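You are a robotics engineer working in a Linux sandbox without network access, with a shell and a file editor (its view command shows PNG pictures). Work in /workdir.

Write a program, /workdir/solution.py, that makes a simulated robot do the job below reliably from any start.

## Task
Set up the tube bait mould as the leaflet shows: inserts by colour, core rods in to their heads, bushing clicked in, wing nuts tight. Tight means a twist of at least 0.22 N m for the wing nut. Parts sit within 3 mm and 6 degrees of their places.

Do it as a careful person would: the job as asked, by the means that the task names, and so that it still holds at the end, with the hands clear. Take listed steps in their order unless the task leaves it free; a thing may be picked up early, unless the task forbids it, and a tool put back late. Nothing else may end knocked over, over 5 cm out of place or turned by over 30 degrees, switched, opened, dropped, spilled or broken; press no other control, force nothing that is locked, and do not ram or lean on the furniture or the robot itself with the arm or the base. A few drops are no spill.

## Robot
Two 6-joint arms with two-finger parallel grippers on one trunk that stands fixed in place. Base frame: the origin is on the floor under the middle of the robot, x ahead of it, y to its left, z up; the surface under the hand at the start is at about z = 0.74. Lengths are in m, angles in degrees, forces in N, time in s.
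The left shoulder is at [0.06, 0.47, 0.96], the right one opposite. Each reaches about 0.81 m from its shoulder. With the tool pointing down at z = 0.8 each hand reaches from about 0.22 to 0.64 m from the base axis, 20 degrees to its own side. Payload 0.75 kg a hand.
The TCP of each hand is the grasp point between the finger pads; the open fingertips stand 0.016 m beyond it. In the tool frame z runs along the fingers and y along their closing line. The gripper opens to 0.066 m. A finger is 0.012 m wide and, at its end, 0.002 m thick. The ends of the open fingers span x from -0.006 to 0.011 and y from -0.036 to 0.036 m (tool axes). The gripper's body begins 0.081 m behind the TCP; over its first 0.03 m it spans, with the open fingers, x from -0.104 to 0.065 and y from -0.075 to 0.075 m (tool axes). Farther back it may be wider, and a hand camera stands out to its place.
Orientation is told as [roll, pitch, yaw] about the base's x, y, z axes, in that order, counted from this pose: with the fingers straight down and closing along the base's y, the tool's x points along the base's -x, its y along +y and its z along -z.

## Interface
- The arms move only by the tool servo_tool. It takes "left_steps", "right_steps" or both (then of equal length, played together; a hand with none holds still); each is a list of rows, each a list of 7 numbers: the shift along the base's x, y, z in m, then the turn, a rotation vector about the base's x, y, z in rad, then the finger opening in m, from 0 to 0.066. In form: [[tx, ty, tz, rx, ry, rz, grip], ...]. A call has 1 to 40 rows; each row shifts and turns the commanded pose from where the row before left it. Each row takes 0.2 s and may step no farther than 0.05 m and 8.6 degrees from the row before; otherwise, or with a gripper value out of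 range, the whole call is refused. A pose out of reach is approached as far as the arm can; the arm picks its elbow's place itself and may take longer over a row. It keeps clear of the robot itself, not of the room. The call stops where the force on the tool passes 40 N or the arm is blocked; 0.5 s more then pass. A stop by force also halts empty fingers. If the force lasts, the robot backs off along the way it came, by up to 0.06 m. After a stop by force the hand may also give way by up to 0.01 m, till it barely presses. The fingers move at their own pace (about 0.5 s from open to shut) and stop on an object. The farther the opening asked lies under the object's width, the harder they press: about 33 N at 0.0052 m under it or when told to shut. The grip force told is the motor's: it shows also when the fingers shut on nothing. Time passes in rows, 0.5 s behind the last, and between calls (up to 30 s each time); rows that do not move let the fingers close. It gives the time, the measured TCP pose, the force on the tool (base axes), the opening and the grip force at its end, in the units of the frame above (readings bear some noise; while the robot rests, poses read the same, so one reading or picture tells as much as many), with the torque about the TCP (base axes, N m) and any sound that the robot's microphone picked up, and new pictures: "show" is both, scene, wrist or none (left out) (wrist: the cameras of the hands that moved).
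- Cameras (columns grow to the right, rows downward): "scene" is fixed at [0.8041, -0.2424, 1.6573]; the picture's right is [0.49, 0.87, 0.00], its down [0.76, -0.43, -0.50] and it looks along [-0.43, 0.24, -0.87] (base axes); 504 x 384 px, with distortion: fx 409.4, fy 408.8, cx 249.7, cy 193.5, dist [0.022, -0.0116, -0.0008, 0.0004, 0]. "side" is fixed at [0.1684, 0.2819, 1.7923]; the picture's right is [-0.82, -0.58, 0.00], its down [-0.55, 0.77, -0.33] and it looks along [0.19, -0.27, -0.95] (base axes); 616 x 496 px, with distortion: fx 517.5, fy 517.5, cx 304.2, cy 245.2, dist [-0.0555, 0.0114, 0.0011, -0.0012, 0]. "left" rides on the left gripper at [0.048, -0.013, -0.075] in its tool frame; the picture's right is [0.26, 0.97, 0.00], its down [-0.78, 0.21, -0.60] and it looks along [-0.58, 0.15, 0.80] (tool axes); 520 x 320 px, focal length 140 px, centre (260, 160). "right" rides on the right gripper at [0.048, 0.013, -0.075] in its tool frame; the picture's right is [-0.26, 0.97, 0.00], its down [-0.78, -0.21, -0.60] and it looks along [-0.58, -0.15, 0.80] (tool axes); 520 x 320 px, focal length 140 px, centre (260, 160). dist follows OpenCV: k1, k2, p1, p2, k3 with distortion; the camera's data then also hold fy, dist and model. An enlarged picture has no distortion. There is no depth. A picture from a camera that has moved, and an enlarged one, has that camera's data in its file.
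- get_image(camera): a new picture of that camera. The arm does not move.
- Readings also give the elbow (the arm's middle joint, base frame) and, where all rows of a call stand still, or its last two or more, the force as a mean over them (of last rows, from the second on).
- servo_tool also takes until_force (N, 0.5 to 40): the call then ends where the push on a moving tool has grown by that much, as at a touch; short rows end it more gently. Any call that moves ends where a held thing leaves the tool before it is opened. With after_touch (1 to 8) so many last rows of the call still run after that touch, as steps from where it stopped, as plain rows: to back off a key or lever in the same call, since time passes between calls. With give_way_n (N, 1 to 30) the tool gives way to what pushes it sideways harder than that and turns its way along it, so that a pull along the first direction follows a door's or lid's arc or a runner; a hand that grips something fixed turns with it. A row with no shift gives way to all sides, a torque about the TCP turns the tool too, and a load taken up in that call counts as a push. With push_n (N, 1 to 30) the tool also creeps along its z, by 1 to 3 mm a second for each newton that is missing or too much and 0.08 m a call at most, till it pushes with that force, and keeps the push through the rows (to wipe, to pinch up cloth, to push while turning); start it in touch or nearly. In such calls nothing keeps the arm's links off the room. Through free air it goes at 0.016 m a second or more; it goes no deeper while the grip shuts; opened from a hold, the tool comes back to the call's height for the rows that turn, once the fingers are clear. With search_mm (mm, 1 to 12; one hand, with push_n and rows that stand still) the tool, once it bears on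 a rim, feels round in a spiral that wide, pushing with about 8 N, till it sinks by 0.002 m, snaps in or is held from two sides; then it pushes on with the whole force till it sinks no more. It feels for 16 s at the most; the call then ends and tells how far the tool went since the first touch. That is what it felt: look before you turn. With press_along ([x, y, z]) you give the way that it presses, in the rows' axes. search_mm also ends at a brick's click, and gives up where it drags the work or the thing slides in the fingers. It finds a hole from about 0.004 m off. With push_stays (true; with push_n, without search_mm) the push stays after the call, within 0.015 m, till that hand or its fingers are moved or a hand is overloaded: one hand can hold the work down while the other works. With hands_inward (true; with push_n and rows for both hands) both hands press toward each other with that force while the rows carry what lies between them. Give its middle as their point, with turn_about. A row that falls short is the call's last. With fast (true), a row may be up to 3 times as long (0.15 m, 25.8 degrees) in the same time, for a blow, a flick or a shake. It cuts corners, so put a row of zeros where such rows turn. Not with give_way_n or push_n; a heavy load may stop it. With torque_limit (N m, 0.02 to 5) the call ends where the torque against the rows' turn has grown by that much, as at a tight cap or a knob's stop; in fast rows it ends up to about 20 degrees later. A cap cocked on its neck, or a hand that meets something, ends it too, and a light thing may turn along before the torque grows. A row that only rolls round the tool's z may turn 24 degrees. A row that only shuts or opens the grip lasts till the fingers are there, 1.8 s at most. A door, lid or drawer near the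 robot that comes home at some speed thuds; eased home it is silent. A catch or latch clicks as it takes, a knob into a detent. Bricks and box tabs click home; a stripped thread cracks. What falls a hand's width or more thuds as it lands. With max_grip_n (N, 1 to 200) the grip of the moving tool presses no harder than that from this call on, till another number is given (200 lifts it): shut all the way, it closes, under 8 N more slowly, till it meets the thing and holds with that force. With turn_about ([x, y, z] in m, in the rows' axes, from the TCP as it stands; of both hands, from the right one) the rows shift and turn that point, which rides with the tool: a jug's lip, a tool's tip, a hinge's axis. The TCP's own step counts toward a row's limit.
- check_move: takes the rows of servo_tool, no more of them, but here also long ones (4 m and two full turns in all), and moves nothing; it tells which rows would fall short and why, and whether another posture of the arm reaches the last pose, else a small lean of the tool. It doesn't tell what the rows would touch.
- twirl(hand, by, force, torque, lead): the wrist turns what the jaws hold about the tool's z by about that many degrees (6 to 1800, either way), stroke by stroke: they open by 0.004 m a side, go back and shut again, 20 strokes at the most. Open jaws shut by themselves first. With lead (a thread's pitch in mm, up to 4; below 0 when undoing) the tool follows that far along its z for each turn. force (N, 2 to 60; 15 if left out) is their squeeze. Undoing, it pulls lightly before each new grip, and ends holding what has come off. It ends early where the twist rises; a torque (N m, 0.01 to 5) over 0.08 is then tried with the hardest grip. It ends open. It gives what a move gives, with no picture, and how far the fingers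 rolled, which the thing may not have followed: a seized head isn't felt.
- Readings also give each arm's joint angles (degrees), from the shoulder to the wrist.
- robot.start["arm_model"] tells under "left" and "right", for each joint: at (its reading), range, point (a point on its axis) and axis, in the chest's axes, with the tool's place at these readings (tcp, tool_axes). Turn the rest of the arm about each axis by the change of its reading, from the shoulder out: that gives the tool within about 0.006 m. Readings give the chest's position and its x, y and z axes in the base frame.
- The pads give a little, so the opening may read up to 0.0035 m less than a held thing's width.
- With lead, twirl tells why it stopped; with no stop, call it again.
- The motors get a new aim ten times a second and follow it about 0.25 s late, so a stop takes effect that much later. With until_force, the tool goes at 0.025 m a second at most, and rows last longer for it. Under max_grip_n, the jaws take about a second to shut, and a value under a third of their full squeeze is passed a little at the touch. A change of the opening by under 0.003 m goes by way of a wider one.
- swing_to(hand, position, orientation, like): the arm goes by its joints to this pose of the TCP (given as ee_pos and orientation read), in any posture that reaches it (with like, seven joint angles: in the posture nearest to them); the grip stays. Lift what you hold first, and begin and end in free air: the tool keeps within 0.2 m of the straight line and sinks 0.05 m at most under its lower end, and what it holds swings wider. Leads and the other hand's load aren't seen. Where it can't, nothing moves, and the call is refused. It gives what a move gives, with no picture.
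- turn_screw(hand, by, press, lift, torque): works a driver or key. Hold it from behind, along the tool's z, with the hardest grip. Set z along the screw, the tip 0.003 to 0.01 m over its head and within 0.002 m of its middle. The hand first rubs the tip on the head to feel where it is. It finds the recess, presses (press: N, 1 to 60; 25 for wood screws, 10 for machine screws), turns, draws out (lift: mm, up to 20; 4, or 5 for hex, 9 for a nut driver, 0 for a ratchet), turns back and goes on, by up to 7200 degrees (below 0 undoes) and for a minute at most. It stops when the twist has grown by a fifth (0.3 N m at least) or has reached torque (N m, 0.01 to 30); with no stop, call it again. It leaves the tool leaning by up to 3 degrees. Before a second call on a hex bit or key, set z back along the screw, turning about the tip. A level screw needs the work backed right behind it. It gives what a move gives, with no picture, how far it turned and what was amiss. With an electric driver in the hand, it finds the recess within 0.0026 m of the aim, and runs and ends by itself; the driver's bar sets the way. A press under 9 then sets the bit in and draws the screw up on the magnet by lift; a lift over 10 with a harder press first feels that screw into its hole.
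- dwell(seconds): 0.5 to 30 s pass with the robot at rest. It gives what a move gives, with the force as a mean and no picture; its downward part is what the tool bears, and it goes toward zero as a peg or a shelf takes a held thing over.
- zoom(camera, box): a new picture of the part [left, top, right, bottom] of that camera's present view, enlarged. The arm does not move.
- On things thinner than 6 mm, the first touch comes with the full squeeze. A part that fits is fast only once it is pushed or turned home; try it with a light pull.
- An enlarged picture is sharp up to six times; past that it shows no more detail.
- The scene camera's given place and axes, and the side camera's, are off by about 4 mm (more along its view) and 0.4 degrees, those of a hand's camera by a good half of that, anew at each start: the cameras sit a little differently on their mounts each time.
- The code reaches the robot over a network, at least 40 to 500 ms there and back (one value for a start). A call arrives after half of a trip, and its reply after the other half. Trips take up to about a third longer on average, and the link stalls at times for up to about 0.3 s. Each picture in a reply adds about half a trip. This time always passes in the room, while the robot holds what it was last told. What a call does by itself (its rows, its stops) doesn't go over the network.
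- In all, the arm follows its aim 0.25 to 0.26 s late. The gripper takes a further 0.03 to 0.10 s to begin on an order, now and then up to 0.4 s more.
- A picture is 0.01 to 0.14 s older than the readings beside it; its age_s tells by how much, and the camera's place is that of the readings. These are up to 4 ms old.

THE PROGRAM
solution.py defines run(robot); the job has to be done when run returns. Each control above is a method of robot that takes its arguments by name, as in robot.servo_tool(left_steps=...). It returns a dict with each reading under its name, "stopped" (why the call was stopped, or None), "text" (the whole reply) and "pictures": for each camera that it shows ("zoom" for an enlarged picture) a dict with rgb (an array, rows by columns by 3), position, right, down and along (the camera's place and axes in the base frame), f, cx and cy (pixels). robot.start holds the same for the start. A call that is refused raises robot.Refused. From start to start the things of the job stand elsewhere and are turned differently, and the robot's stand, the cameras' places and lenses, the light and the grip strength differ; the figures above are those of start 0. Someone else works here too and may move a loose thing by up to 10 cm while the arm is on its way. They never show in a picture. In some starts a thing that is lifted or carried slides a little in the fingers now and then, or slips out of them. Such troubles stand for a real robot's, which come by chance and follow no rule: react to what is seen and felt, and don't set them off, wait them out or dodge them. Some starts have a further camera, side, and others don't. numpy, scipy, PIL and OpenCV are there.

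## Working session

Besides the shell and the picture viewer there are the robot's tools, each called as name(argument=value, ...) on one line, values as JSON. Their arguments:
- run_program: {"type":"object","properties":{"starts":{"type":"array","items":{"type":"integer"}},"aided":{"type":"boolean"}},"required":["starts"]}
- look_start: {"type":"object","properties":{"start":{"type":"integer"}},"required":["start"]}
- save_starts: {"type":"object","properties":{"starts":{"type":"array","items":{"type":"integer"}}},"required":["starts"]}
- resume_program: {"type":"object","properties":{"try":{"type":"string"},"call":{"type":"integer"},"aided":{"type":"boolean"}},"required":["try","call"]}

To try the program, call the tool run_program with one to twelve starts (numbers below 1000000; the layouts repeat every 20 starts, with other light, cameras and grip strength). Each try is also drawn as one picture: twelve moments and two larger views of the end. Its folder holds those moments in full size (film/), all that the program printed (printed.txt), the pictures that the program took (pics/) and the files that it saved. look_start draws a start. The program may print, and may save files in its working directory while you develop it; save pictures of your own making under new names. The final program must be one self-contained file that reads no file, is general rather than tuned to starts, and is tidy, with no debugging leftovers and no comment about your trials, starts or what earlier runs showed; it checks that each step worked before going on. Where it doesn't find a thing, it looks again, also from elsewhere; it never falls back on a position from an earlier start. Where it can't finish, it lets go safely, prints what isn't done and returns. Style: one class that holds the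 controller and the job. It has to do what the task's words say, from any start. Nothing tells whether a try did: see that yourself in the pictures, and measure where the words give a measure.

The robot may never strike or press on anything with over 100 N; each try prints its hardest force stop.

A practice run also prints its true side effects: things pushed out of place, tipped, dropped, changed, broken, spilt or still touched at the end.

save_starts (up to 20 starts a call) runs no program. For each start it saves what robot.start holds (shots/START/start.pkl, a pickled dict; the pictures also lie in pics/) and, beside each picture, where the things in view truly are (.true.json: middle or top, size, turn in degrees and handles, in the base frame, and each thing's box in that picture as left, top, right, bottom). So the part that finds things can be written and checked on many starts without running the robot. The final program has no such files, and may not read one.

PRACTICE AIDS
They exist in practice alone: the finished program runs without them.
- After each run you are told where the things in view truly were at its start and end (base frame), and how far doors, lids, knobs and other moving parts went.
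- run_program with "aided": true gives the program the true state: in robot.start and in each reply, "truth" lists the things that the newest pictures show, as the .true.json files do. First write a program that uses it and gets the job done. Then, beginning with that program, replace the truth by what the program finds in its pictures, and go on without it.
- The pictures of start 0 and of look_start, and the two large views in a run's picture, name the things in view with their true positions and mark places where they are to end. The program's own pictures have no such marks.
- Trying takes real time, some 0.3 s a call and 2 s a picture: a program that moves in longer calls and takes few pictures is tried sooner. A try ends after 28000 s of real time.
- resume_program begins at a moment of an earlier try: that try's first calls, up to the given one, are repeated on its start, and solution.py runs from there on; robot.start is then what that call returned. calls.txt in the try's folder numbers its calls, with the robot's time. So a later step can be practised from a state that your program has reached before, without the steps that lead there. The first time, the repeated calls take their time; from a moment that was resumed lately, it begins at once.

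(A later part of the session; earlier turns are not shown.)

View /workdir/v/a.png

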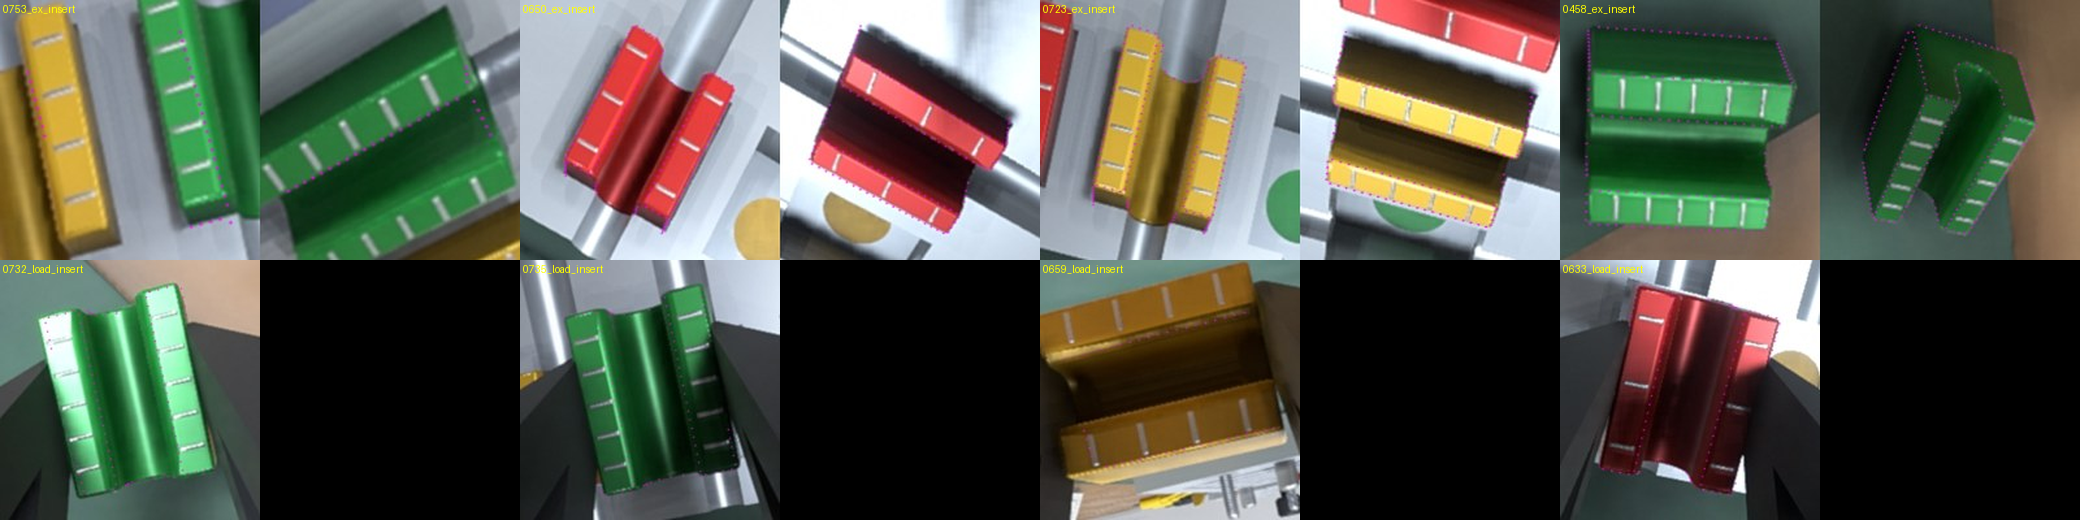

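```bash
cd /workdir; wc -l src/*.py dev/core.py dev/harness.py dev/exp.py; cat src/00_head.py src/10_shapes.py src/15_kinds.py
```

```text
  129 src/00_head.py
  204 src/10_shapes.py
  115 src/15_kinds.py
  215 src/20_image.py
   94 src/30_arm.py
  158 src/40_motion.py
  158 src/50_seeing.py
  138 src/55_finding.py
  127 src/60_planning.py
  233 src/70_handling.py
   92 src/80_job.py
   29 dev/core.py
   45 dev/harness.py
   97 dev/exp.py
 1834 total
"""Sets up the tube bait mould: pins, inserts, core rods, lid, bushing, washers, wing nuts.

Every thing is located by fitting its edge model to camera pictures. The same fits calibrate
the arms against the mould, and a grasp planner chooses hands, leans and regrasps.
"""
from types import SimpleNamespace as Record

import cv2
import numpy as np
from numpy.lib.stride_tricks import sliding_window_view
from scipy.ndimage import maximum_filter1d
from scipy.spatial import ConvexHull
from scipy.spatial.transform import Rotation

MM = 0.001
DEG = np.pi / 180
X, Y, Z = np.eye(3)
HANDS = ("left", "right")
JOINTS = [0, 1, 3, 4, 5, 6]
TOOL_DOWN = np.diag([-1.0, 1.0, -1.0])
FULL_OPEN = 0.066
FINGER_PLAY = 0.009
TABLE_LEVEL = 0.74
SPANNER_POINT, SPANNER_OPENING, SPANNER_ROLL = np.array([0.001, 0, 0.015]), 0.023, 160 * DEG
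NUT_TIGHT, TIGHT_TWIST = 0.0178, 0.4


# ---------------------------------------------------------------- rigid motions

def norm(v):
    return float(np.linalg.norm(v))


def unit(v):
    return v / (np.linalg.norm(v, axis=-1, keepdims=True) + 1e-12)


def turn(vector):
    return cv2.Rodrigues(np.asarray(vector, float))[0]


def about(axis, angles):
    """Rotation matrices about the x (0), y (1) or z (2) axis."""
    i, j = (axis + 1) % 3, (axis + 2) % 3
    matrices = np.zeros(np.shape(angles) + (3, 3))
    matrices[..., axis, axis] = 1
    matrices[..., i, i] = matrices[..., j, j] = np.cos(angles)
    matrices[..., j, i], matrices[..., i, j] = np.sin(angles), -np.sin(angles)
    return matrices


def turn_vector(matrix):
    return Rotation.from_matrix(matrix).as_rotvec()


def frame(place=(0, 0, 0), axes=np.eye(3)):
    pose = np.zeros(np.broadcast_shapes(np.shape(place)[:-1], np.shape(axes)[:-2]) + (4, 4))
    pose[..., :3, :3], pose[..., :3, 3], pose[..., 3, 3] = axes, place, 1
    return pose


def inverse(pose):
    return np.linalg.inv(pose)


def carry(pose, points):
    return np.asarray(points) @ pose[:3, :3].T + pose[:3, 3]


def shifted(pose, shift):
    return frame(pose[..., :3, 3] + shift, pose[..., :3, :3])


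def twisted(pose, twist, centre=None):
    """The pose shifted by twist[:3] and turned by twist[3:] about a centre (its own origin by default)."""
    centre = pose[:3, 3] if centre is None else centre
    spin = turn(twist[3:])
    return frame(centre + spin @ (pose[:3, 3] - centre) + twist[:3], spin @ pose[:3, :3])


def difference(target, pose):
    return np.r_[target[:3, 3] - pose[:3, 3], turn_vector(target[:3, :3] @ pose[:3, :3].T)]


def swing(start, end):
    """The shortest rotation that takes one direction to another."""
    axis = np.cross(start, end)
    if norm(axis) < 1e-9:
        axis = np.cross(start, [0.36, 0.48, 0.8])
    return turn(unit(axis) * np.arctan2(norm(np.cross(start, end)), start @ end))


def angle(first, second):
    return float(np.arccos(np.clip(unit(first) @ unit(second), -1, 1)))


def heading(direction):
    return float(np.arctan2(direction[1], direction[0]))


def spread(*deviations):
    return np.diag(np.square(deviations))


def doubt(across, height, tilt, yaw):
    """The covariance of a pose, from deviations in mm and degrees."""
    return spread(across * MM, across * MM, height * MM, tilt * DEG, tilt * DEG, yaw * DEG)


def lattice(*axes):
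    return np.stack(np.meshgrid(*axes, indexing="ij"), -1).reshape(-1, len(axes)).astype(float)


def cheapest(costs, complaint):
    """The index of the least cost; it is an error if all are infinite."""
    if not np.isfinite(np.min(costs, initial=np.inf)):
        raise RuntimeError(complaint)
    return np.unravel_index(costs.argmin(), costs.shape)


def spins(count):
    return frame(axes=about(2, np.arange(count) * 2 * np.pi / count))


def tool_axes(yaw, lean=0.0):
    """Fingers down, turned by yaw, their tips leaning away from the hand's camera."""
    return about(2, yaw) @ TOOL_DOWN @ about(1, -np.asarray(lean))


# ---------------------------------------------------------------- shapes (given in mm, kept in m)

def line(start, end, step=1.0):
    """Edge samples: rows of a point and the edge's direction there."""
    start, end = np.array(start, float), np.array(end, float)
    count = max(1, int(norm(end - start) / step))
    points = start + np.outer((np.arange(count) + 0.5) / count, end - start)
    return np.hstack([points * MM, np.tile(unit(end - start), (count, 1))])


def chain(corners, step=1.0):
    return np.vstack([line(a, b, step) for a, b in zip(corners, corners[1:])])


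def ring(centre, radius, step=1.5, u=X, v=Y):
    count = max(8, int(2 * np.pi * radius / step))
    a = (np.arange(count) + 0.5)[:, None] * 2 * np.pi / count
    points = np.array(centre) + radius * (np.cos(a) * u + np.sin(a) * v)
    return np.hstack([points * MM, np.cos(a) * v - np.sin(a) * u])


def block_edges(xs, ys, zs, step):
    return np.vstack([line((xs[0], y, z), (xs[1], y, z), step) for y in ys for z in zs]
                     + [line((x, ys[0], z), (x, ys[1], z), step) for x in xs for z in zs]
                     + [line((x, y, zs[0]), (x, y, zs[1]), step) for x in xs for y in ys])


def drum(profile, at=(0, 0)):
    """Corners of a convex turned body from (radius, height) pairs."""
    a = np.arange(12) * np.pi / 6
    return np.vstack([np.c_[at[0] + r * np.cos(a), at[1] + r * np.sin(a), np.full(12, z)] for r, z in profile])


def skin(corners, step):
    """Points all over the surface of a convex body."""
    points = []
    for a, b, c in corners[ConvexHull(corners).simplices]:
        count = int(max(norm(b - a), norm(c - a), norm(c - b)) / step * 2) + 1
        i, j = np.triu_indices(count + 1)
        points.append(a + np.outer(i / count, b - a) + np.outer(1 - j / count, c - a))
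    points = np.vstack(points)
    cells = np.unique(np.round(points / step), axis=0, return_index=True)[1]
    return np.vstack([corners, points[cells]])


def shape(bodies, edges=(), flanks=()):
    """A rigid model: convex bodies, fixed edges, and round flanks (x, y, radius, low, high) seen as outlines."""
    faces = [np.unique(ConvexHull(body * MM).equations.round(7), axis=0) for body in bodies]
    most = max(len(f) for f in faces)
    corners = np.vstack(bodies) * MM
    middle = (corners.min(0) + corners.max(0)) / 2
    return Record(planes=np.array([np.resize(f, (most, 4)) for f in faces]), corners=corners, middle=middle,
                  radius=np.linalg.norm(corners - middle, axis=1).max(), flanks=flanks, templates={},
                  edges=np.vstack(edges) if len(edges) else np.zeros((0, 6)), bodies=[body * MM for body in bodies])


def hidden(model, points, eye, margin, grazing=0.0):
    """Which points the model, grown by the margin, hides from the eye (all in the model's frame).

    A point that is seen along a face, at an angle under grazing, counts as hidden too.
    """
    normals = model.planes[..., :3]
    near = points @ normals.transpose(0, 2, 1) + model.planes[:, None, :, 3] - margin
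    slope = (normals @ eye + model.planes[..., 3] - margin - grazing * norm(eye - model.middle))[:, None] - near
    cut = -near / np.where(np.abs(slope) < 1e-9, 1e-9, slope)
    enter = np.where(slope <= -1e-9, cut, 0).max(2)
    leave = np.where(slope > -1e-9, cut, 1).min(2)
    return (np.maximum(enter, 0) < np.minimum(leave, 1)).any(0)


def inside(model, points, margin):
    return (points @ model.planes[..., :3].transpose(0, 2, 1) + model.planes[:, None, :, 3] < margin).all(2).any(0)


def seen_edges(model, eye):
    """The model's edge samples and outlines that it does not itself hide from the eye."""
    edges = [model.edges[~hidden(model, model.edges[:, :3], eye, -0.15 * MM, 10 * DEG)]]
    for x, y, radius, low, high in model.flanks:
        towards = eye[:2] / MM - (x, y)
        if norm(towards) > radius * 1.2:
            for side in (-1, 1):
                a = heading(towards) + side * np.arccos(radius / norm(towards))
                u, v = x + radius * np.cos(a), y + radius * np.sin(a)
                outline = line((u, v, low), (u, v, high), max(1.0, (high - low) / 30))
                edges.append(outline[~hidden(model, outline[:, :3], eye, -0.15 * MM)])
    return np.vstack(edges)


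POCKET_X, POCKET_DEPTH, POCKET_PITCH = -27.0, 10.0, 28.0
PIN_HOLES = ((-35.0, -85.0), (35.0, 85.0))
STUDS = ((0.0, -85.0), (0.0, 85.0))
SPRUE, KNOB = (34.0, 0.0), (-3.0, 0.0)
MOULD_HEIGHT, LID_HEIGHT, STUD_HEIGHT, MAT_HEIGHT = 26.0, 12.5, 25.0, 11.0


def mould_shape():
    """The lower half, from the middle of its top face."""
    bodies = [lattice((-50, 50), (-100, 100), (-MOULD_HEIGHT, -POCKET_DEPTH)),
              lattice((-13.7, 50), (-100, 100), (-POCKET_DEPTH - 1, 0)),
              lattice((-50, -40.3), (-100, 100), (-POCKET_DEPTH - 1, 0))]
    walls = [(-100, -66.3), (66.3, 100)] + [(y - 3.7, y + 3.7) for y in (-42, -14, 14, 42)]
    bodies += [lattice((-41, -13), ys, (-POCKET_DEPTH - 1, 0)) for ys in walls]
    bodies += [drum([(4, 0), (4, STUD_HEIGHT - 2.5), (3, STUD_HEIGHT)], at) for at in STUDS]
    edges = [chain([(-50, -62, 0), (-50, -100, 0), (50, -100, 0), (50, 100, 0), (-50, 100, 0), (-50, 62, 0)], 3)]
    edges += [line((-50, y - 9, 0), (-50, y + 9, 0), 3) for y in (-42, -14, 14, 42)]
    edges += [line((x, y, -20), (x, y, 0), 3) for x in (-50, 50) for y in (-100, 100)]
    edges += [ring((-50, k * POCKET_PITCH, -17), 3.8, 2, Y, Z) for k in range(-2, 3)]
    edges += [ring((*at, STUD_HEIGHT), 3) for at in STUDS]
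    edges += [ring((*at, 0), 6.1, 2) for at in PIN_HOLES] + [line((35.3, -58, 0), (35.3, 58, 0), 6)]
    for y in np.arange(-2, 3) * POCKET_PITCH:
        edges.append(ring((POCKET_X, y, -POCKET_DEPTH), 6.9, 2.5))
        for s in (-1, 1):
            edges += [chain([(-40.2, y + 5 * s, 0), (-40.2, y + 10.2 * s, 0), (-13.8, y + 10.2 * s, 0),
                             (-13.8, y + 6 * s, 0)], 3.5),
                      line((-12, y + 5.2 * s, 0), (18, y + 5.2 * s, 0), 6),
                      line((-49, y + 3.7 * s, 0), (-41, y + 3.7 * s, 0), 3.9)]
    return shape(bodies, edges, [(*at, 4, 2, STUD_HEIGHT - 3) for at in STUDS])


def lid_shape():
    """From the middle of its underside."""
    top, knob = LID_HEIGHT, ((13.7, 23.2), (13.8, 38.8), (10.6, 41.6))
    edges = [block_edges((-50.1, 50.1), (-100.1, 100.1), (0, top), 3), ring((*SPRUE, top), 8.1)]
    edges += [ring((*at, top), 6.0) for at in PIN_HOLES] + [ring((*at, top), 4.5) for at in STUDS]
    edges += [ring((*KNOB, z), r, 2.5) for r, z in knob]
    bodies = [lattice((-50, 50), (-100, 100), (0, top)), drum([(7, top), (7, 24)], KNOB), drum(knob, KNOB)]
    return shape(bodies, edges, [(*KNOB, 13.8, 24, 38)])


def pin_shape():
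    profile = ((4.5, -15), (5.97, -13.4), (5.97, 13.4), (4.5, 15))
    return shape([drum(profile)], [ring((0, 0, z), r, 1.2) for r, z in profile], [(0, 0, 5.95, -13, 13)])


def insert_shape():
    """From its middle, the groove along x and open upwards."""
    bodies = [lattice((-12.8, 12.8), (-9.7, 9.7), (-7.7, -2.6))]
    groove = [(4 * np.cos(a), 1.5 - 4 * np.sin(a)) for a in np.linspace(0, np.pi, 7)]
    edges = []
    for s in (-1, 1):
        bodies.append(lattice((-12.8, 12.8), (4.9 * s, 9.8 * s), (-6, 7.5)))
        rail = [(-12.87, 4.9), (12.87, 4.9), (12.87, 9.86), (-12.87, 9.86), (-12.87, 4.9)]
        edges += [chain([(x, y * s, 7.55) for x, y in rail], 1.2),
                  chain([(12.87 * s, *corner) for corner in [(4, 6), *groove, (-4, 6)]], 1.2),
                  line((-12, 9.7 * s, -7.7), (12, 9.7 * s, -7.7), 1.2),
                  line((12.9 * s, -9, -7.7), (12.9 * s, 9, -7.7), 1.2)]
        edges += [line((x, 9.78 * s, -6.5), (x, 9.78 * s, 7), 1.2) for x in (-12.82, 12.82)]
    return shape(bodies, edges)


def rod_shape():
    """From the underside of its head, z towards the tip."""
    head = ((6.5, -18), (7.1, -17.4), (7.1, -0.3))
    edges = [ring((0, 0, z), r) for r, z in (*head, (2.1, 67.6))]
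    bodies = [drum(head), drum([(3.5, -0.3), (3.5, 63), (1.5, 69)])]
    return shape(bodies, edges, [(0, 0, 7.15, -17, -1), (0, 0, 3.55, 1, 63)])


def bushing_shape():
    """From the underside of its collar."""
    rims = ((12.2, 12), (8.5, 12), (7.4, 11.9), (12.3, 2.4), (12.4, 0), (7.4, -11))
    bodies = [drum([(12.4, 0), (12.5, 11.5), (12.2, 12)]), drum([(7.4, -11), (8, -10), (8, 0)])]
    return shape(bodies, [ring((0, 0, z), r) for r, z in rims], [(0, 0, 12.4, 0, 11.5), (0, 0, 8, -10, 0)])


def washer_shape():
    edges = [ring((0, 0, z * side), r) for r, z in ((11.93, 2.1), (5.15, 2.5)) for side in (-1, 1)]
    return shape([drum([(11.4, -2.5), (11.9, -2.1), (11.9, 2.1), (11.4, 2.5)])], edges)


def nut_shape():
    """From the middle of its underside, the wings along x."""
    wing = [(8.1, 2.6), (13.5, 3.8), (20.3, 11.4), (20.6, 13.9), (19.9, 19.6), (17.4, 21.4), (13.8, 21.4), (7.5, 11.7)]
    hub = ((8.45, 0), (8.45, 9.25), (7, 10.9))
    bodies = [drum(hub)] + [np.array([(x * s, y, z) for x, z in wing for y in (-1.95, 1.95)]) for s in (-1, 1)]
    edges = [ring((0, 0, z), r, 1.2) for r, z in (*hub, (4.65, 10.9))]
    edges += [chain([(x * s, y, z) for x, z in wing]) for s in (-1, 1) for y in (-1.95, 1.95)]
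    return shape(bodies, edges, [(0, 0, 8.45, 0, 9.25)])


def finger_shape(side):
    """One finger in the tool's frame, its tip in the plane y = 0."""
    tip = ((-2, 8, 0, 16.5), (-2, 8, 1.7, 16.5))
    middle = ((-16, 17.5, 4.4, -30), (-14, 19, 22, -30))
    root = ((-18, 22, 5, -46), (-23, 33, 24, -42), (-22, 32, 27, -55), (-15, 25, 0, -80), (-15, 25, 28, -80))
    bodies = [np.array([(x, y * side, z) for *xs, y, z in rows for x in xs], float)
              for rows in (tip + middle, middle + root)]
    return shape(bodies)


def palm_shape():
    """The rest of the hand in the tool's frame: rail, cameras and wrist."""
    return shape([lattice((-25, 28), (-75, 75), (-115, -78)), lattice((36, 65), (-26, 26), (-104, -79)),
                  lattice((-104, -25), (-26, 26), (-140, -81)), lattice((-35, 35), (-35, 35), (-235, -110))])


def hand_points(step):
    """Points on the hand in the tool's frame, each with the side to which it moves as the fingers open."""
    pad = lattice((-6, 0, 6), (0, 2), (10, 15.5)) * MM
    finger = np.vstack([pad] + [skin(body, step * k) for k, body in enumerate(finger_shape(1).bodies, 1)])
    palm = np.vstack([skin(body + 4 * MM * np.sign(body - body.mean(0)), 4 * step) for body in palm_shape().bodies])
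    return np.vstack([np.c_[finger * (1, side, 1), np.full(len(finger), side)] for side in (-1, 1)]
                     + [np.c_[palm, np.zeros(len(palm))]])


# ---------------------------------------------------------------- kinds of parts

def grips(point, width, depth=13, cost=0.0, yaws=(0,), leans=range(0, 360, 10)):
    """Ways to pinch a part at a point (mm): tool poses in its frame, its width there, and what each way costs."""
    axes = tool_axes(np.array(yaws)[:, None] * DEG, np.array(leans) * DEG).reshape(-1, 3, 3)
    return Record(poses=frame((np.array(point) - axes @ (1, 0, depth)) * MM, axes),
                  widths=np.full(len(axes), width * MM), costs=np.full(len(axes), cost))


def presses(top, opening):
    """Ways to set the fingertips' lower corners on the top of a part."""
    leans = np.arange(-40, 41, 10)
    axes = tool_axes(0, leans * DEG)
    corners = np.c_[1 + 6 * np.sign(leans), 0 * leans, np.full(len(leans), 16)]
    return Record(poses=frame((top * Z - np.einsum("nab,nb->na", axes, corners)) * MM, axes),
                  widths=np.full(len(axes), opening * MM))


def resting(model, ups, count):
    """Poses of a model on a floor through the origin, with each of the directions up and turned count ways."""
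    axes = (spins(count)[None, :, :3, :3] @ np.array([swing(unit(up), Z) for up in ups])[:, None]).reshape(-1, 3, 3)
    return frame(np.c_[-(axes @ model.middle)[:, :2], -(axes[:, 2] @ model.corners.T).min(1)], axes)


def distinct(poses, symmetries, apart):
    """Leaves out the poses that look like an earlier one to within an angle."""
    kept = []
    while len(poses):
        kept.append(poses[0])
        alike = (poses[0] @ symmetries)[:, :3, :3].reshape(-1, 9) @ poses[:, :3, :3].reshape(-1, 9).T
        poses = poses[alike.max(0) < 1 + 2 * np.cos(apart)]
    return np.array(kept)


def tumbles(kind):
    """Poses in all the ways that a part can be turned."""
    ups = lattice(*[range(-3, 4)] * 3)
    return distinct(resting(kind.shape, ups[np.abs(ups).max(1) == 3], 30), kind.symmetries, 9 * DEG)


def kind_of(name, model, ups, symmetries, holds=(), entry=0, course=((0, 0),), **more):
    """What is known of a kind of part.

    ups: the directions that point up when it rests, the usual one first. entry: the height above its seat (mm)
    at which it meets the rim. course: the places that it passes in the fingers, each as a shift along (mm)
    and a turn about (degrees) its own z from the seat.
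    """
    dense = np.vstack([symmetries, symmetries @ spins(48)[1]]) if len(symmetries) > 2 else symmetries
    kind = Record(name=name, shape=model, ups=unit(np.array(ups)), symmetries=symmetries, fits=symmetries,
                  rests=[distinct(resting(model, [up], 48), dense, 2 * DEG) for up in ups], entry=entry * MM,
                  course=[frame(shift * MM * Z, about(2, yaw * DEG)) for shift, yaw in course],
                  points=np.vstack([skin(body, max(0.005, model.radius / 8)) for body in model.bodies]),
                  slack=max(MM, 0.05 * model.radius), large=model.radius > 0.06, weight=0.0, proof=0.6,
                  inward=-Z, presses=None)
    if holds:
        kind.grips = Record(**{key: np.concatenate([vars(way)[key] for way in holds]) for key in vars(holds[0])})
    vars(kind).update(more)
    return kind


def part_kinds():
    round_, halves = spins(24), spins(2)
    either_end = np.vstack([round_, round_ @ frame(axes=about(0, np.pi))])
    kinds = [
        kind_of("mould", mould_shape(), [Z], spins(1)),
        kind_of("guide pin", pin_shape(), [Z, X], either_end,
                [grips((0, 0, 9), 12, 12, leans=range(0, 360, 5)), grips((0, 0, 3), 12, 13, 0.5), grips((0, 0, 5), 12, 15.5, 1.5)],
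                entry=14, course=[(6, 0)], presses=presses(15, 0)),
        kind_of("insert", insert_shape(), [Z, Y, -Z, X], halves,
                [grips((0, 0, 4.5), 19.7), grips((0, 0, 0), 19.7, 13, 0.5), grips((0, 0, -1), 25.7, 12, 1, [90])],
                entry=9.7, course=[(5, 0)], presses=presses(7.5, 12)),
        kind_of("core rod", rod_shape(), [X - 0.055 * Z, X], round_,
                [grips((0, 0, -10), 14.3), grips((0, 0, -10), 14.3, 14.5, 0.7)], entry=4, course=[(-4, 0), (0, 0)],
                inward=X, presses=grips((0, 0, -25), 0, leans=(60, 75, 90, 105, 120))),
        kind_of("lid", lid_shape(), [Z], spins(1),
                [grips((*KNOB, 31), 27.6, 8, 0, range(0, 360, 15), range(-30, 36, 5))], entry=25, weight=6.5),
        kind_of("bushing", bushing_shape(), [Z, -Z, X], round_,
                [grips((0, 0, 8), 25, 12), grips((0, 0, 5), 25, 12, 0.5)], entry=11, course=[(4, 0)],
                presses=presses(12, 19)),
        kind_of("washer", washer_shape(), [Z], either_end,
                [grips((0, 0, 0), 23.9), grips((0, 0, 1), 23.9, 15, 1.5)], entry=12.5, course=[(7, 0)]),
        kind_of("wing nut", nut_shape(), [Z, Y, Y - 0.53 * Z], halves,
                [grips((0, 0, 6), 16.9, 12), grips((0, 0, 15), 41, 12, 3, [90])], course=[(0, 0), (0, -45)],
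                fits=round_)]
    return {kind.name: kind for kind in kinds}


def leaflet(kinds):
    """The leaflet's steps in their order, each with its seat in the mould's frame."""
    rows = [k * POCKET_PITCH for k in range(2, -3, -1)]
    seats = ([("guide pin", (*at, 1)) for at in PIN_HOLES] + [("insert", (POCKET_X, y, -2)) for y in rows]
             + [("core rod", (-50, y, 0)) for y in rows] + [("lid", (0, 0, 0)), ("bushing", (*SPRUE, LID_HEIGHT))]
             + [("washer", (*at, LID_HEIGHT + 2.5)) for at in STUDS] + [("wing nut", (*at, STUD_HEIGHT)) for at in STUDS])
    return [Record(kind=kinds[name], seat=frame(np.array(place) * MM, about(1, np.pi / 2 * (name == "core rod"))),
                   tints=[], thing=None, presses=0, snapped=False, done=False) for name, place in seats]


def levelled(kind, pose):
    """The pose set exactly on the nearest of the part's resting sides, if it nearly is on one."""
    ups = (kind.ups @ (pose @ kind.symmetries)[:, :3, :3].swapaxes(1, 2)).reshape(-1, 3)
    up = ups[ups[:, 2].argmax()]
    if angle(up, Z) > 6 * DEG:
        return pose
    return twisted(pose, np.r_[0, 0, 0, turn_vector(swing(up, Z))], carry(pose, kind.shape.middle))


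def middle_of(thing):
    return carry(thing.pose, thing.kind.shape.middle)


CELL = 0.08
GROUND = np.stack(np.meshgrid(np.arange(0.2, 0.75, 0.004), np.arange(-0.55, 0.65, 0.004), indexing="ij"), -1)
```

```bash
cd /workdir; cat src/20_image.py src/30_arm.py
```

```text
# ---------------------------------------------------------------- edges in pictures

def make_shot(picture):
    axes = Rotation.from_matrix(np.array([picture[k] for k in ("right", "down", "along")]).T).as_matrix()
    rgb = np.ascontiguousarray(picture["rgb"])
    return Record(rgb=rgb, image=cv2.GaussianBlur(rgb.astype(np.float32), (0, 0), 0.7) + 30, f=picture["f"],
                  centre=np.array([picture["cx"], picture["cy"]]), size=np.array(rgb.shape[1::-1]),
                  pose=frame(picture["position"], axes), covers=[], maps={})


def pixels(shot, points):
    local = carry(inverse(shot.pose), points)
    return local[..., :2] / np.maximum(local[..., 2:], 1e-3) * shot.f + shot.centre


def rays(shot, uv):
    flat = (np.asarray(uv, float) - shot.centre) / shot.f
    return unit(np.concatenate([flat, np.ones_like(flat[..., :1])], -1) @ shot.pose[:3, :3].T)


def sample(image, uv):
    grid = (uv - 0.5).astype(np.float32).reshape(len(uv), -1, 2)
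    values = cv2.remap(image, grid, None, cv2.INTER_LINEAR, borderMode=cv2.BORDER_REPLICATE)
    return values.reshape(*uv.shape[:-1], -1)


def in_view(shot, points):
    """Which points are inside the picture and not behind one of the shot's covers."""
    uv, eye = pixels(shot, points), shot.pose[:3, 3]
    seen = (uv > 3).all(1) & (uv < shot.size - 3).all(1) & ((points - eye) @ shot.pose[:3, 2] > 0.02)
    for model, pose, margin in shot.covers:
        way, middle = points - eye, carry(pose, model.middle) - eye
        along = np.clip(way @ middle / (way * way).sum(1), 0, 1)
        near = seen & (np.linalg.norm(middle - along[:, None] * way, axis=1) < model.radius + margin)
        if near.any():
            back = inverse(pose)
            seen[near] = ~hidden(model, carry(back, points[near]), carry(back, eye), margin)
    return seen


def visible_edges(shot, model, pose, covered=True):
    """The model's edge samples that the shot should show, in the model's frame."""
    edges = seen_edges(model, carry(inverse(pose), shot.pose[:3, 3]))
    return edges[in_view(shot, carry(pose, edges[:, :3]))] if covered else edges


def project_edges(shot, edges, poses):
    """Camera-frame points, pixels and picture normals of edge samples, for one or many poses."""
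    relative = inverse(shot.pose) @ poses
    axes = relative[..., :3, :3].swapaxes(-1, -2)
    points, directions = edges[..., :3] @ axes + relative[..., None, :3, 3], edges[..., 3:] @ axes
    depth = np.maximum(points[..., 2:], 1e-3)
    along = unit(directions[..., :2] - points[..., :2] * directions[..., 2:] / depth)
    return points, points[..., :2] / depth * shot.f + shot.centre, along[..., ::-1] * (-1, 1)


def tints(shot, points):
    """The colour at each point, as two numbers that do not depend on brightness."""
    return np.log(sample(shot.image, pixels(shot, points))) @ np.array([[0.82, 0], [-0.41, 0.71], [-0.41, -0.71]])


def edge_candidates(shot, uv, normals, reach):
    """Offsets along each normal at which the picture has an edge, and how distinct each is (0 to 1)."""
    steps, sideways = np.arange(-reach - 2, reach + 3.0), normals[:, ::-1] * (1, -1)
    grid = (uv[:, None, None] + steps[None, :, None, None] * normals[:, None, None]
            + np.array([-1.5, 0, 1.5])[None, None, :, None] * sideways[:, None, None])
    profile = sample(shot.image, grid).mean(2)
    slope = np.linalg.norm(profile[:, 2:] - profile[:, :-2], axis=2) / 2
    before, here, after = slope[:, :-2], slope[:, 1:-1], slope[:, 2:]
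    contrast = np.where((here >= before) & (here > after), here, 0) / profile[:, 2:-2].mean(2)
    fraction = np.clip(0.5 * (before - after) / np.minimum(before - 2 * here + after, -1e-9), -0.5, 0.5)
    rows, best = np.arange(len(uv))[:, None], np.argsort(-contrast, 1)[:, :4]
    contrast = contrast[rows, best] ** 2
    return steps[2:-2][best] + fraction[rows, best], contrast / (contrast + 0.04 ** 2)


def edge_maps(shot, step):
    """For eight directions and every step pixels, how near an edge of that direction is (0 to 255)."""
    if not shot.maps:
        logarithm = np.log(shot.image)
        gx, gy = (cv2.Sobel(logarithm, -1, *order, scale=1 / 8) for order in ((1, 0), (0, 1)))
        xx, yy, xy = (gx * gx).sum(2), (gy * gy).sum(2), (gx * gy).sum(2)
        strength, direction = (xx + yy) / (xx + yy + 0.05 ** 2), 0.5 * np.arctan2(2 * xy, xx - yy)
        shot.maps[0] = [(255 * strength * np.exp(-8 * np.sin(direction - k * np.pi / 8) ** 2)).astype(np.uint8)
                        for k in range(8)]
    if step not in shot.maps:
        disc = cv2.getStructuringElement(cv2.MORPH_ELLIPSE, (2 * step + 1,) * 2)
        maps = np.array([cv2.GaussianBlur(cv2.dilate(layer, disc), (0, 0), step * 0.7)[step // 2::step, step // 2::step]
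                         for layer in shot.maps[0]])
        shot.maps[step] = np.maximum(maps - 0.5 * np.roll(maps, 4, 0), 0).astype(np.uint8)
    return shot.maps[step]


def template(model, direction):
    """A fixed number of the edge samples that show from about this direction."""
    if direction not in model.templates:
        edges = seen_edges(model, model.middle + 0.2 * unit(np.array(direction)))
        count = 64 if model.radius < 0.06 else 160
        model.templates[direction] = edges[np.linspace(0, len(edges) - 1, count).astype(int)]
    return model.templates[direction]


def sweep(shots, model, poses, offsets, slack):
    """How well the model's edges lie on those of the shots, for each pose and each shift of it (0 to 1)."""
    centre, scores = carry(poses[0], model.middle), np.zeros((len(poses), len(offsets)), np.float32)
    for shot in shots:
        eyes = unit((inverse(poses) @ shot.pose[:, 3])[:, :3] - model.middle)
        edges = np.array([template(model, tuple(eye)) for eye in np.round(eyes * 5).astype(int).tolist()])
        _, uv, normals = project_edges(shot, edges, poses)
        layer = np.round(np.arctan2(normals[..., 1], normals[..., 0]) / np.pi * 8).astype(int) % 8
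        step = max(1, round(slack * shot.f / norm(centre - shot.pose[:3, 3])))
        shifts = np.round((pixels(shot, centre + offsets) - pixels(shot, centre)) / step).clip(-90, 90).astype(int)
        low, size = shifts.min(0), np.ptp(shifts, axis=0) + 1
        maps = np.pad(edge_maps(shot, step), ((0, 0), (size[1],) * 2, (size[0],) * 2))
        windows = sliding_window_view(maps, size[::-1], (1, 2))
        u, v = np.moveaxis(np.clip(uv // step + low + size, 0, np.array(windows.shape[2:0:-1]) - 1).astype(int), -1, 0)
        for k in range(0, len(poses), 50):
            sums = windows[layer[k:k + 50], v[k:k + 50], u[k:k + 50]].sum(1, dtype=np.uint16)
            scores[k:k + 50] += sums[:, shifts[:, 1] - low[1], shifts[:, 0] - low[0]] / (255 * edges.shape[1])
    return scores / len(shots)


def guesses(shots, model, poses, offsets, slack, count, apart=0.0):
    """The best few (score, pose) of a sweep: of different poses, or at least so far apart."""
    scores, best = sweep(shots, model, poses, offsets, slack), []
    for _ in range(count):
        pose, offset = np.unravel_index(scores.argmax(), scores.shape)
        if scores[pose, offset] > 0:
            best.append((float(scores[pose, offset]), shifted(poses[pose], offsets[offset])))
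        if apart:
            scores[:, np.linalg.norm(offsets - offsets[offset], axis=1) < apart] = 0
        else:
            scores[(poses[:, :3, :3] * poses[pose, :3, :3]).sum((1, 2)) > 1 + 2 * np.cos(20 * DEG)] = 0
    return best


def fit(shots, model, prior, covariance, start=None, centre=None, coarse=4.0, fine=0.7):
    """Fits the model's pose to the edges in the shots, held to a prior pose with that covariance of its twist.

    Edges are sought first coarse and at last fine pixels away. The score is the share of them that was found.
    """
    centre = prior[:3, 3] if centre is None else centre
    stiffness = np.linalg.inv(covariance + 1e-12 * np.eye(6))
    twist = np.zeros(6)
    if start is not None:
        twist[3:] = turn_vector(start[:3, :3] @ prior[:3, :3].T)
        twist[:3] = start[:3, 3] - twisted(prior, twist, centre)[:3, 3]
    result = Record(pose=prior, twist=np.zeros(6), score=0.0, count=0, information=np.zeros((6, 6)))
    edges = None
    widths = [*np.geomspace(max(coarse, fine), fine, int(3 * np.log(max(coarse / fine, 1))) + 2), fine]
    for stage, width in enumerate(widths):
        pose, rows = twisted(prior, twist, centre), []
        if stage % 3 == 0:
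            edges = [visible_edges(shot, model, pose) for shot in shots]
        for shot, seen in zip(shots, edges):
            if len(seen):
                points, uv, normals = project_edges(shot, seen, pose)
                pull = np.c_[normals, -(normals * points[:, :2]).sum(1) / points[:, 2]] * shot.f / points[:, 2:]
                pull = pull @ shot.pose[:3, :3].T
                lever = np.cross(carry(pose, seen[:, :3]) - centre - twist[:3], pull)
                noise = np.hypot(0.9, 0.35 * MM * shot.f / points[:, 2])
                rows.append((np.hstack([pull, lever]), noise, *edge_candidates(shot, uv, normals, int(2.5 * width + 2))))
        if sum(len(row[0]) for row in rows) < 12:
            return result
        jacobian, noise, offsets, weights = (np.concatenate(column) for column in zip(*rows))
        step = np.zeros(6)
        for _ in range(4):
            share = weights * np.exp(-0.5 * ((offsets - (jacobian @ step)[:, None]) / width) ** 2)
            share /= share.sum(1)[:, None] + 0.15
            weight = 1 / (noise ** 2 + width ** 2)
            information = jacobian.T @ (jacobian * (share.sum(1) * weight)[:, None])
            step = np.linalg.solve(information + stiffness,
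                                   jacobian.T @ ((share * offsets).sum(1) * weight) - stiffness @ twist)
        twist = np.r_[twist[:3] + step[:3], turn_vector(turn(step[3:]) @ turn(twist[3:]))]
    return Record(pose=twisted(prior, twist, centre), twist=twist, score=float(share.sum(1).mean()),
                  count=len(share), information=information)


def scale_of(shot, pose):
    """Pixels for each metre at that pose."""
    return shot.f / norm(pose[:3, 3] - shot.pose[:3, 3])


def match(shot, model, prior, covariance, centre=None):
    """A fit that also starts from the best places of a sweep, if the covariance lets the model be far off."""
    middle = carry(prior, model.middle)
    across, yaw = (3 * np.sqrt(v) for v in (max(covariance[0, 0], covariance[1, 1]), covariance[5, 5]))
    slack = max(0.8 * MM, (across + min(yaw, 0.3) * model.radius) / 14)
    starts = [prior]
    if across * scale_of(shot, prior) > 10:
        steps, turns = (np.arange(-int(n), int(n) + 1) for n in (across / slack, yaw * model.radius / slack / 1.5))
        poses = np.array([twisted(prior, np.r_[0, 0, 0, k * 1.5 * slack / model.radius * Z], middle) for k in turns])
        starts += [pose for _, pose in guesses([shot], model, poses, lattice(steps, steps, [0]) * slack, slack, 2,
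                                               3 * slack)]
    coarse = max(4.0, 1.2 * slack * scale_of(shot, prior))
    return max((fit([shot], model, prior, covariance, start, centre, coarse) for start in starts),
               key=lambda found: found.score)


def agree(shots, model, prior, covariance):
    """A fit to several shots that may disagree a little; each shot scores it after a small fit of its own."""
    scale = scale_of(shots[0], prior)
    found = fit(shots, model, prior, covariance, centre=carry(prior, model.middle),
                coarse=min(14.0, (1.5 * MM + 0.03 * model.radius) * scale), fine=max(1.0, 0.4 * MM * scale))
    singles = [fit([shot], model, found.pose, doubt(0.6, 0.6, 0.6, 0.6)) for shot in shots]
    found.score = float(np.mean([single.score for single in singles]))
    return found


def tint_of(shot, model, pose):
    """The colour of a small part."""
    points = model.middle + 0.75 * (seen_edges(model, carry(inverse(pose), shot.pose[:3, 3]))[:, :3] - model.middle)
    return np.median(tints(shot, carry(pose, points)), 0)


# ---------------------------------------------------------------- arms

JOINT_AXES = (2, 1, 1, 2, 1, 2)
JOINT_LOW = np.array([-110, -70, 23, -150, 13, -168]) * DEG
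JOINT_HIGH = np.array([110, 66, 165, 150, 120, 168]) * DEG
DEAD_BAND = np.array([0.12, 0.82, 0.35, 0.15, 0.2, 0.15]) * DEG
TREMOR = np.array([0.08, 0.14, 0.15, 0.17, 0.2, 0.2]) * DEG


def read_tool(reply, hand):
    axes = Rotation.from_euler("xyz", reply[f"{hand}_orientation"], degrees=True).as_matrix()
    return frame(reply[f"{hand}_ee_pos"], axes @ TOOL_DOWN)


def make_arm(start, hand):
    """An arm as a chain that stands upright when all its joints are at zero."""
    model = start["arm_model"][hand]
    points, axes = np.array(model["point"]), np.array(model["axis"])
    shoulder, elbow, wrist = points[[1, 3, 5]]
    upper = turn(-axes[0] * model["at"][0] * DEG) @ turn(-axes[1] * model["at"][1] * DEG) @ (elbow - shoulder)
    links = np.array([0 * Z, upper * (1, 0, 1), norm(wrist - elbow) * Z, 0 * Z, 0 * Z, norm(model["tcp"] - wrist) * Z])
    view = make_shot(start["pictures"][hand])
    arm = Record(name=hand, shoulder=shoulder + start["chest position"], links=links, view=view,
                 camera=inverse(read_tool(start, hand)) @ view.pose, grip=FULL_OPEN, width=FULL_OPEN, load=None,
                 slot=slice(15 * HANDS.index(hand), 15 * HANDS.index(hand) + 15), direction=np.zeros(6),
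                 weight=0.0, fix=frame(), astray=True, parked=False, mat_tint=None)
    arm.q = solve(arm, read_tool(start, hand))
    arm.aim = arm.q
    arm.lead = np.c_[np.zeros(6), DEAD_BAND, np.array([0, -1.6, -1.2, 0, 0, 0]) * DEG, np.full(6, -0.3 * DEG)]
    arm.lead_doubt = np.array([spread(0.3 * DEG, 0.3 * band, DEG, 0.3 * DEG) for band in DEAD_BAND])
    return arm


def forward(arm, q):
    """The tool's pose, and each joint's place and axis, for one or many sets of joint angles."""
    axes, place, places, directions = np.eye(3), np.broadcast_to(arm.shoulder, q[..., :3].shape), [], []
    for k, axis in enumerate(JOINT_AXES):
        axes = axes @ about(axis, q[..., k])
        places.append(place)
        directions.append(axes[..., axis])
        place = place + axes @ arm.links[k]
    return frame(place, axes), np.stack(places, -2), np.stack(directions, -2)


def solve(arm, poses):
    """Joint angles with the elbow up; out of reach the elbow comes out straight."""
    x, y, z = np.moveaxis(poses[..., :3, 3] - arm.links[5, 2] * poses[..., :3, 2] - arm.shoulder, -1, 0)
    upper, fore, crank = norm(arm.links[1]), norm(arm.links[2]), np.arctan2(arm.links[1, 0], arm.links[1, 2])
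    bend = np.arccos(np.clip((x * x + y * y + z * z - upper ** 2 - fore ** 2) / (2 * upper * fore), -1, 1))
    slope = np.arctan2(np.hypot(x, y), z) - np.arctan2(fore * np.sin(bend), upper + fore * np.cos(bend))
    waist = np.arctan2(y, x)
    rest = about(1, -slope - bend) @ about(2, -waist) @ poses[..., :3, :3]
    return np.stack([waist, slope - crank, bend + crank, np.arctan2(rest[..., 1, 2], rest[..., 0, 2]),
                     np.arccos(np.clip(rest[..., 2, 2], -1, 1)), np.arctan2(rest[..., 2, 1], -rest[..., 2, 0])], -1)


def strain(q):
    """How awkward postures are: it grows near the joints' limits and is infinite past them."""
    room = np.minimum(q - JOINT_LOW, JOINT_HIGH - q) / (np.array([20, 10, 35, 70, 25, 25]) * DEG)
    return np.where((room < 0).any(-1), np.inf, np.clip(1 - room, 0, 1) ** 2 @ (1, 1, 2.5, 1, 1, 1))


def lead_terms(arm, q, direction):
    """What the motors' aim must lead each joint by: a constant, its friction, the arm's weight and the load's."""
    tool, places, axes = forward(arm, q)
    weight = (tool[:3, 3] + places[5]) / 2
    return np.c_[np.ones(6), direction, np.cross(axes, weight - places) @ -Z,
                 np.cross(axes, tool[:3, 3] - places) @ -Z * arm.weight]


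def learn_lead(arm, moved):
    """A Kalman step for each joint that has just slid freely, or that stuck although it should have."""
    terms = lead_terms(arm, arm.q, arm.direction)
    surprise = arm.aim - arm.q - (arm.lead * terms).sum(1)
    telling = (np.abs(arm.direction) == 1) & ((moved * arm.direction > 0.1 * DEG) | (surprise * arm.direction > 0))
    arm.lead_doubt[:, 0, 0] += (0.25 * TREMOR) ** 2 + (0.003 * np.minimum(np.abs(moved).max(), 1)) ** 2
    shared = np.einsum("jab,jb->ja", arm.lead_doubt, terms)
    gain = shared * (telling / ((shared * terms).sum(1) + TREMOR ** 2))[:, None]
    arm.lead += gain * surprise[:, None]
    arm.lead_doubt -= gain[:, :, None] * shared[:, None]


def above(pose, height):
    """A tool pose raised square to the fingers' closing line, so that they clear what lies between them."""
    return shifted(pose, height * unit(Z - pose[:3, 1] * pose[2, 1]))


def blend(start, end, step=0.012, turn_step=4 * DEG):
    """Poses along the straight way from one pose to another, slowing towards the end."""
    twist = difference(end, start)
    count = int(1.5 * max(norm(twist[:3]) / step, norm(twist[3:]) / turn_step)) + 1
    return np.array([twisted(start, twist * share) for share in np.sin(np.arange(1, count + 1) / count * np.pi / 2)])
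```

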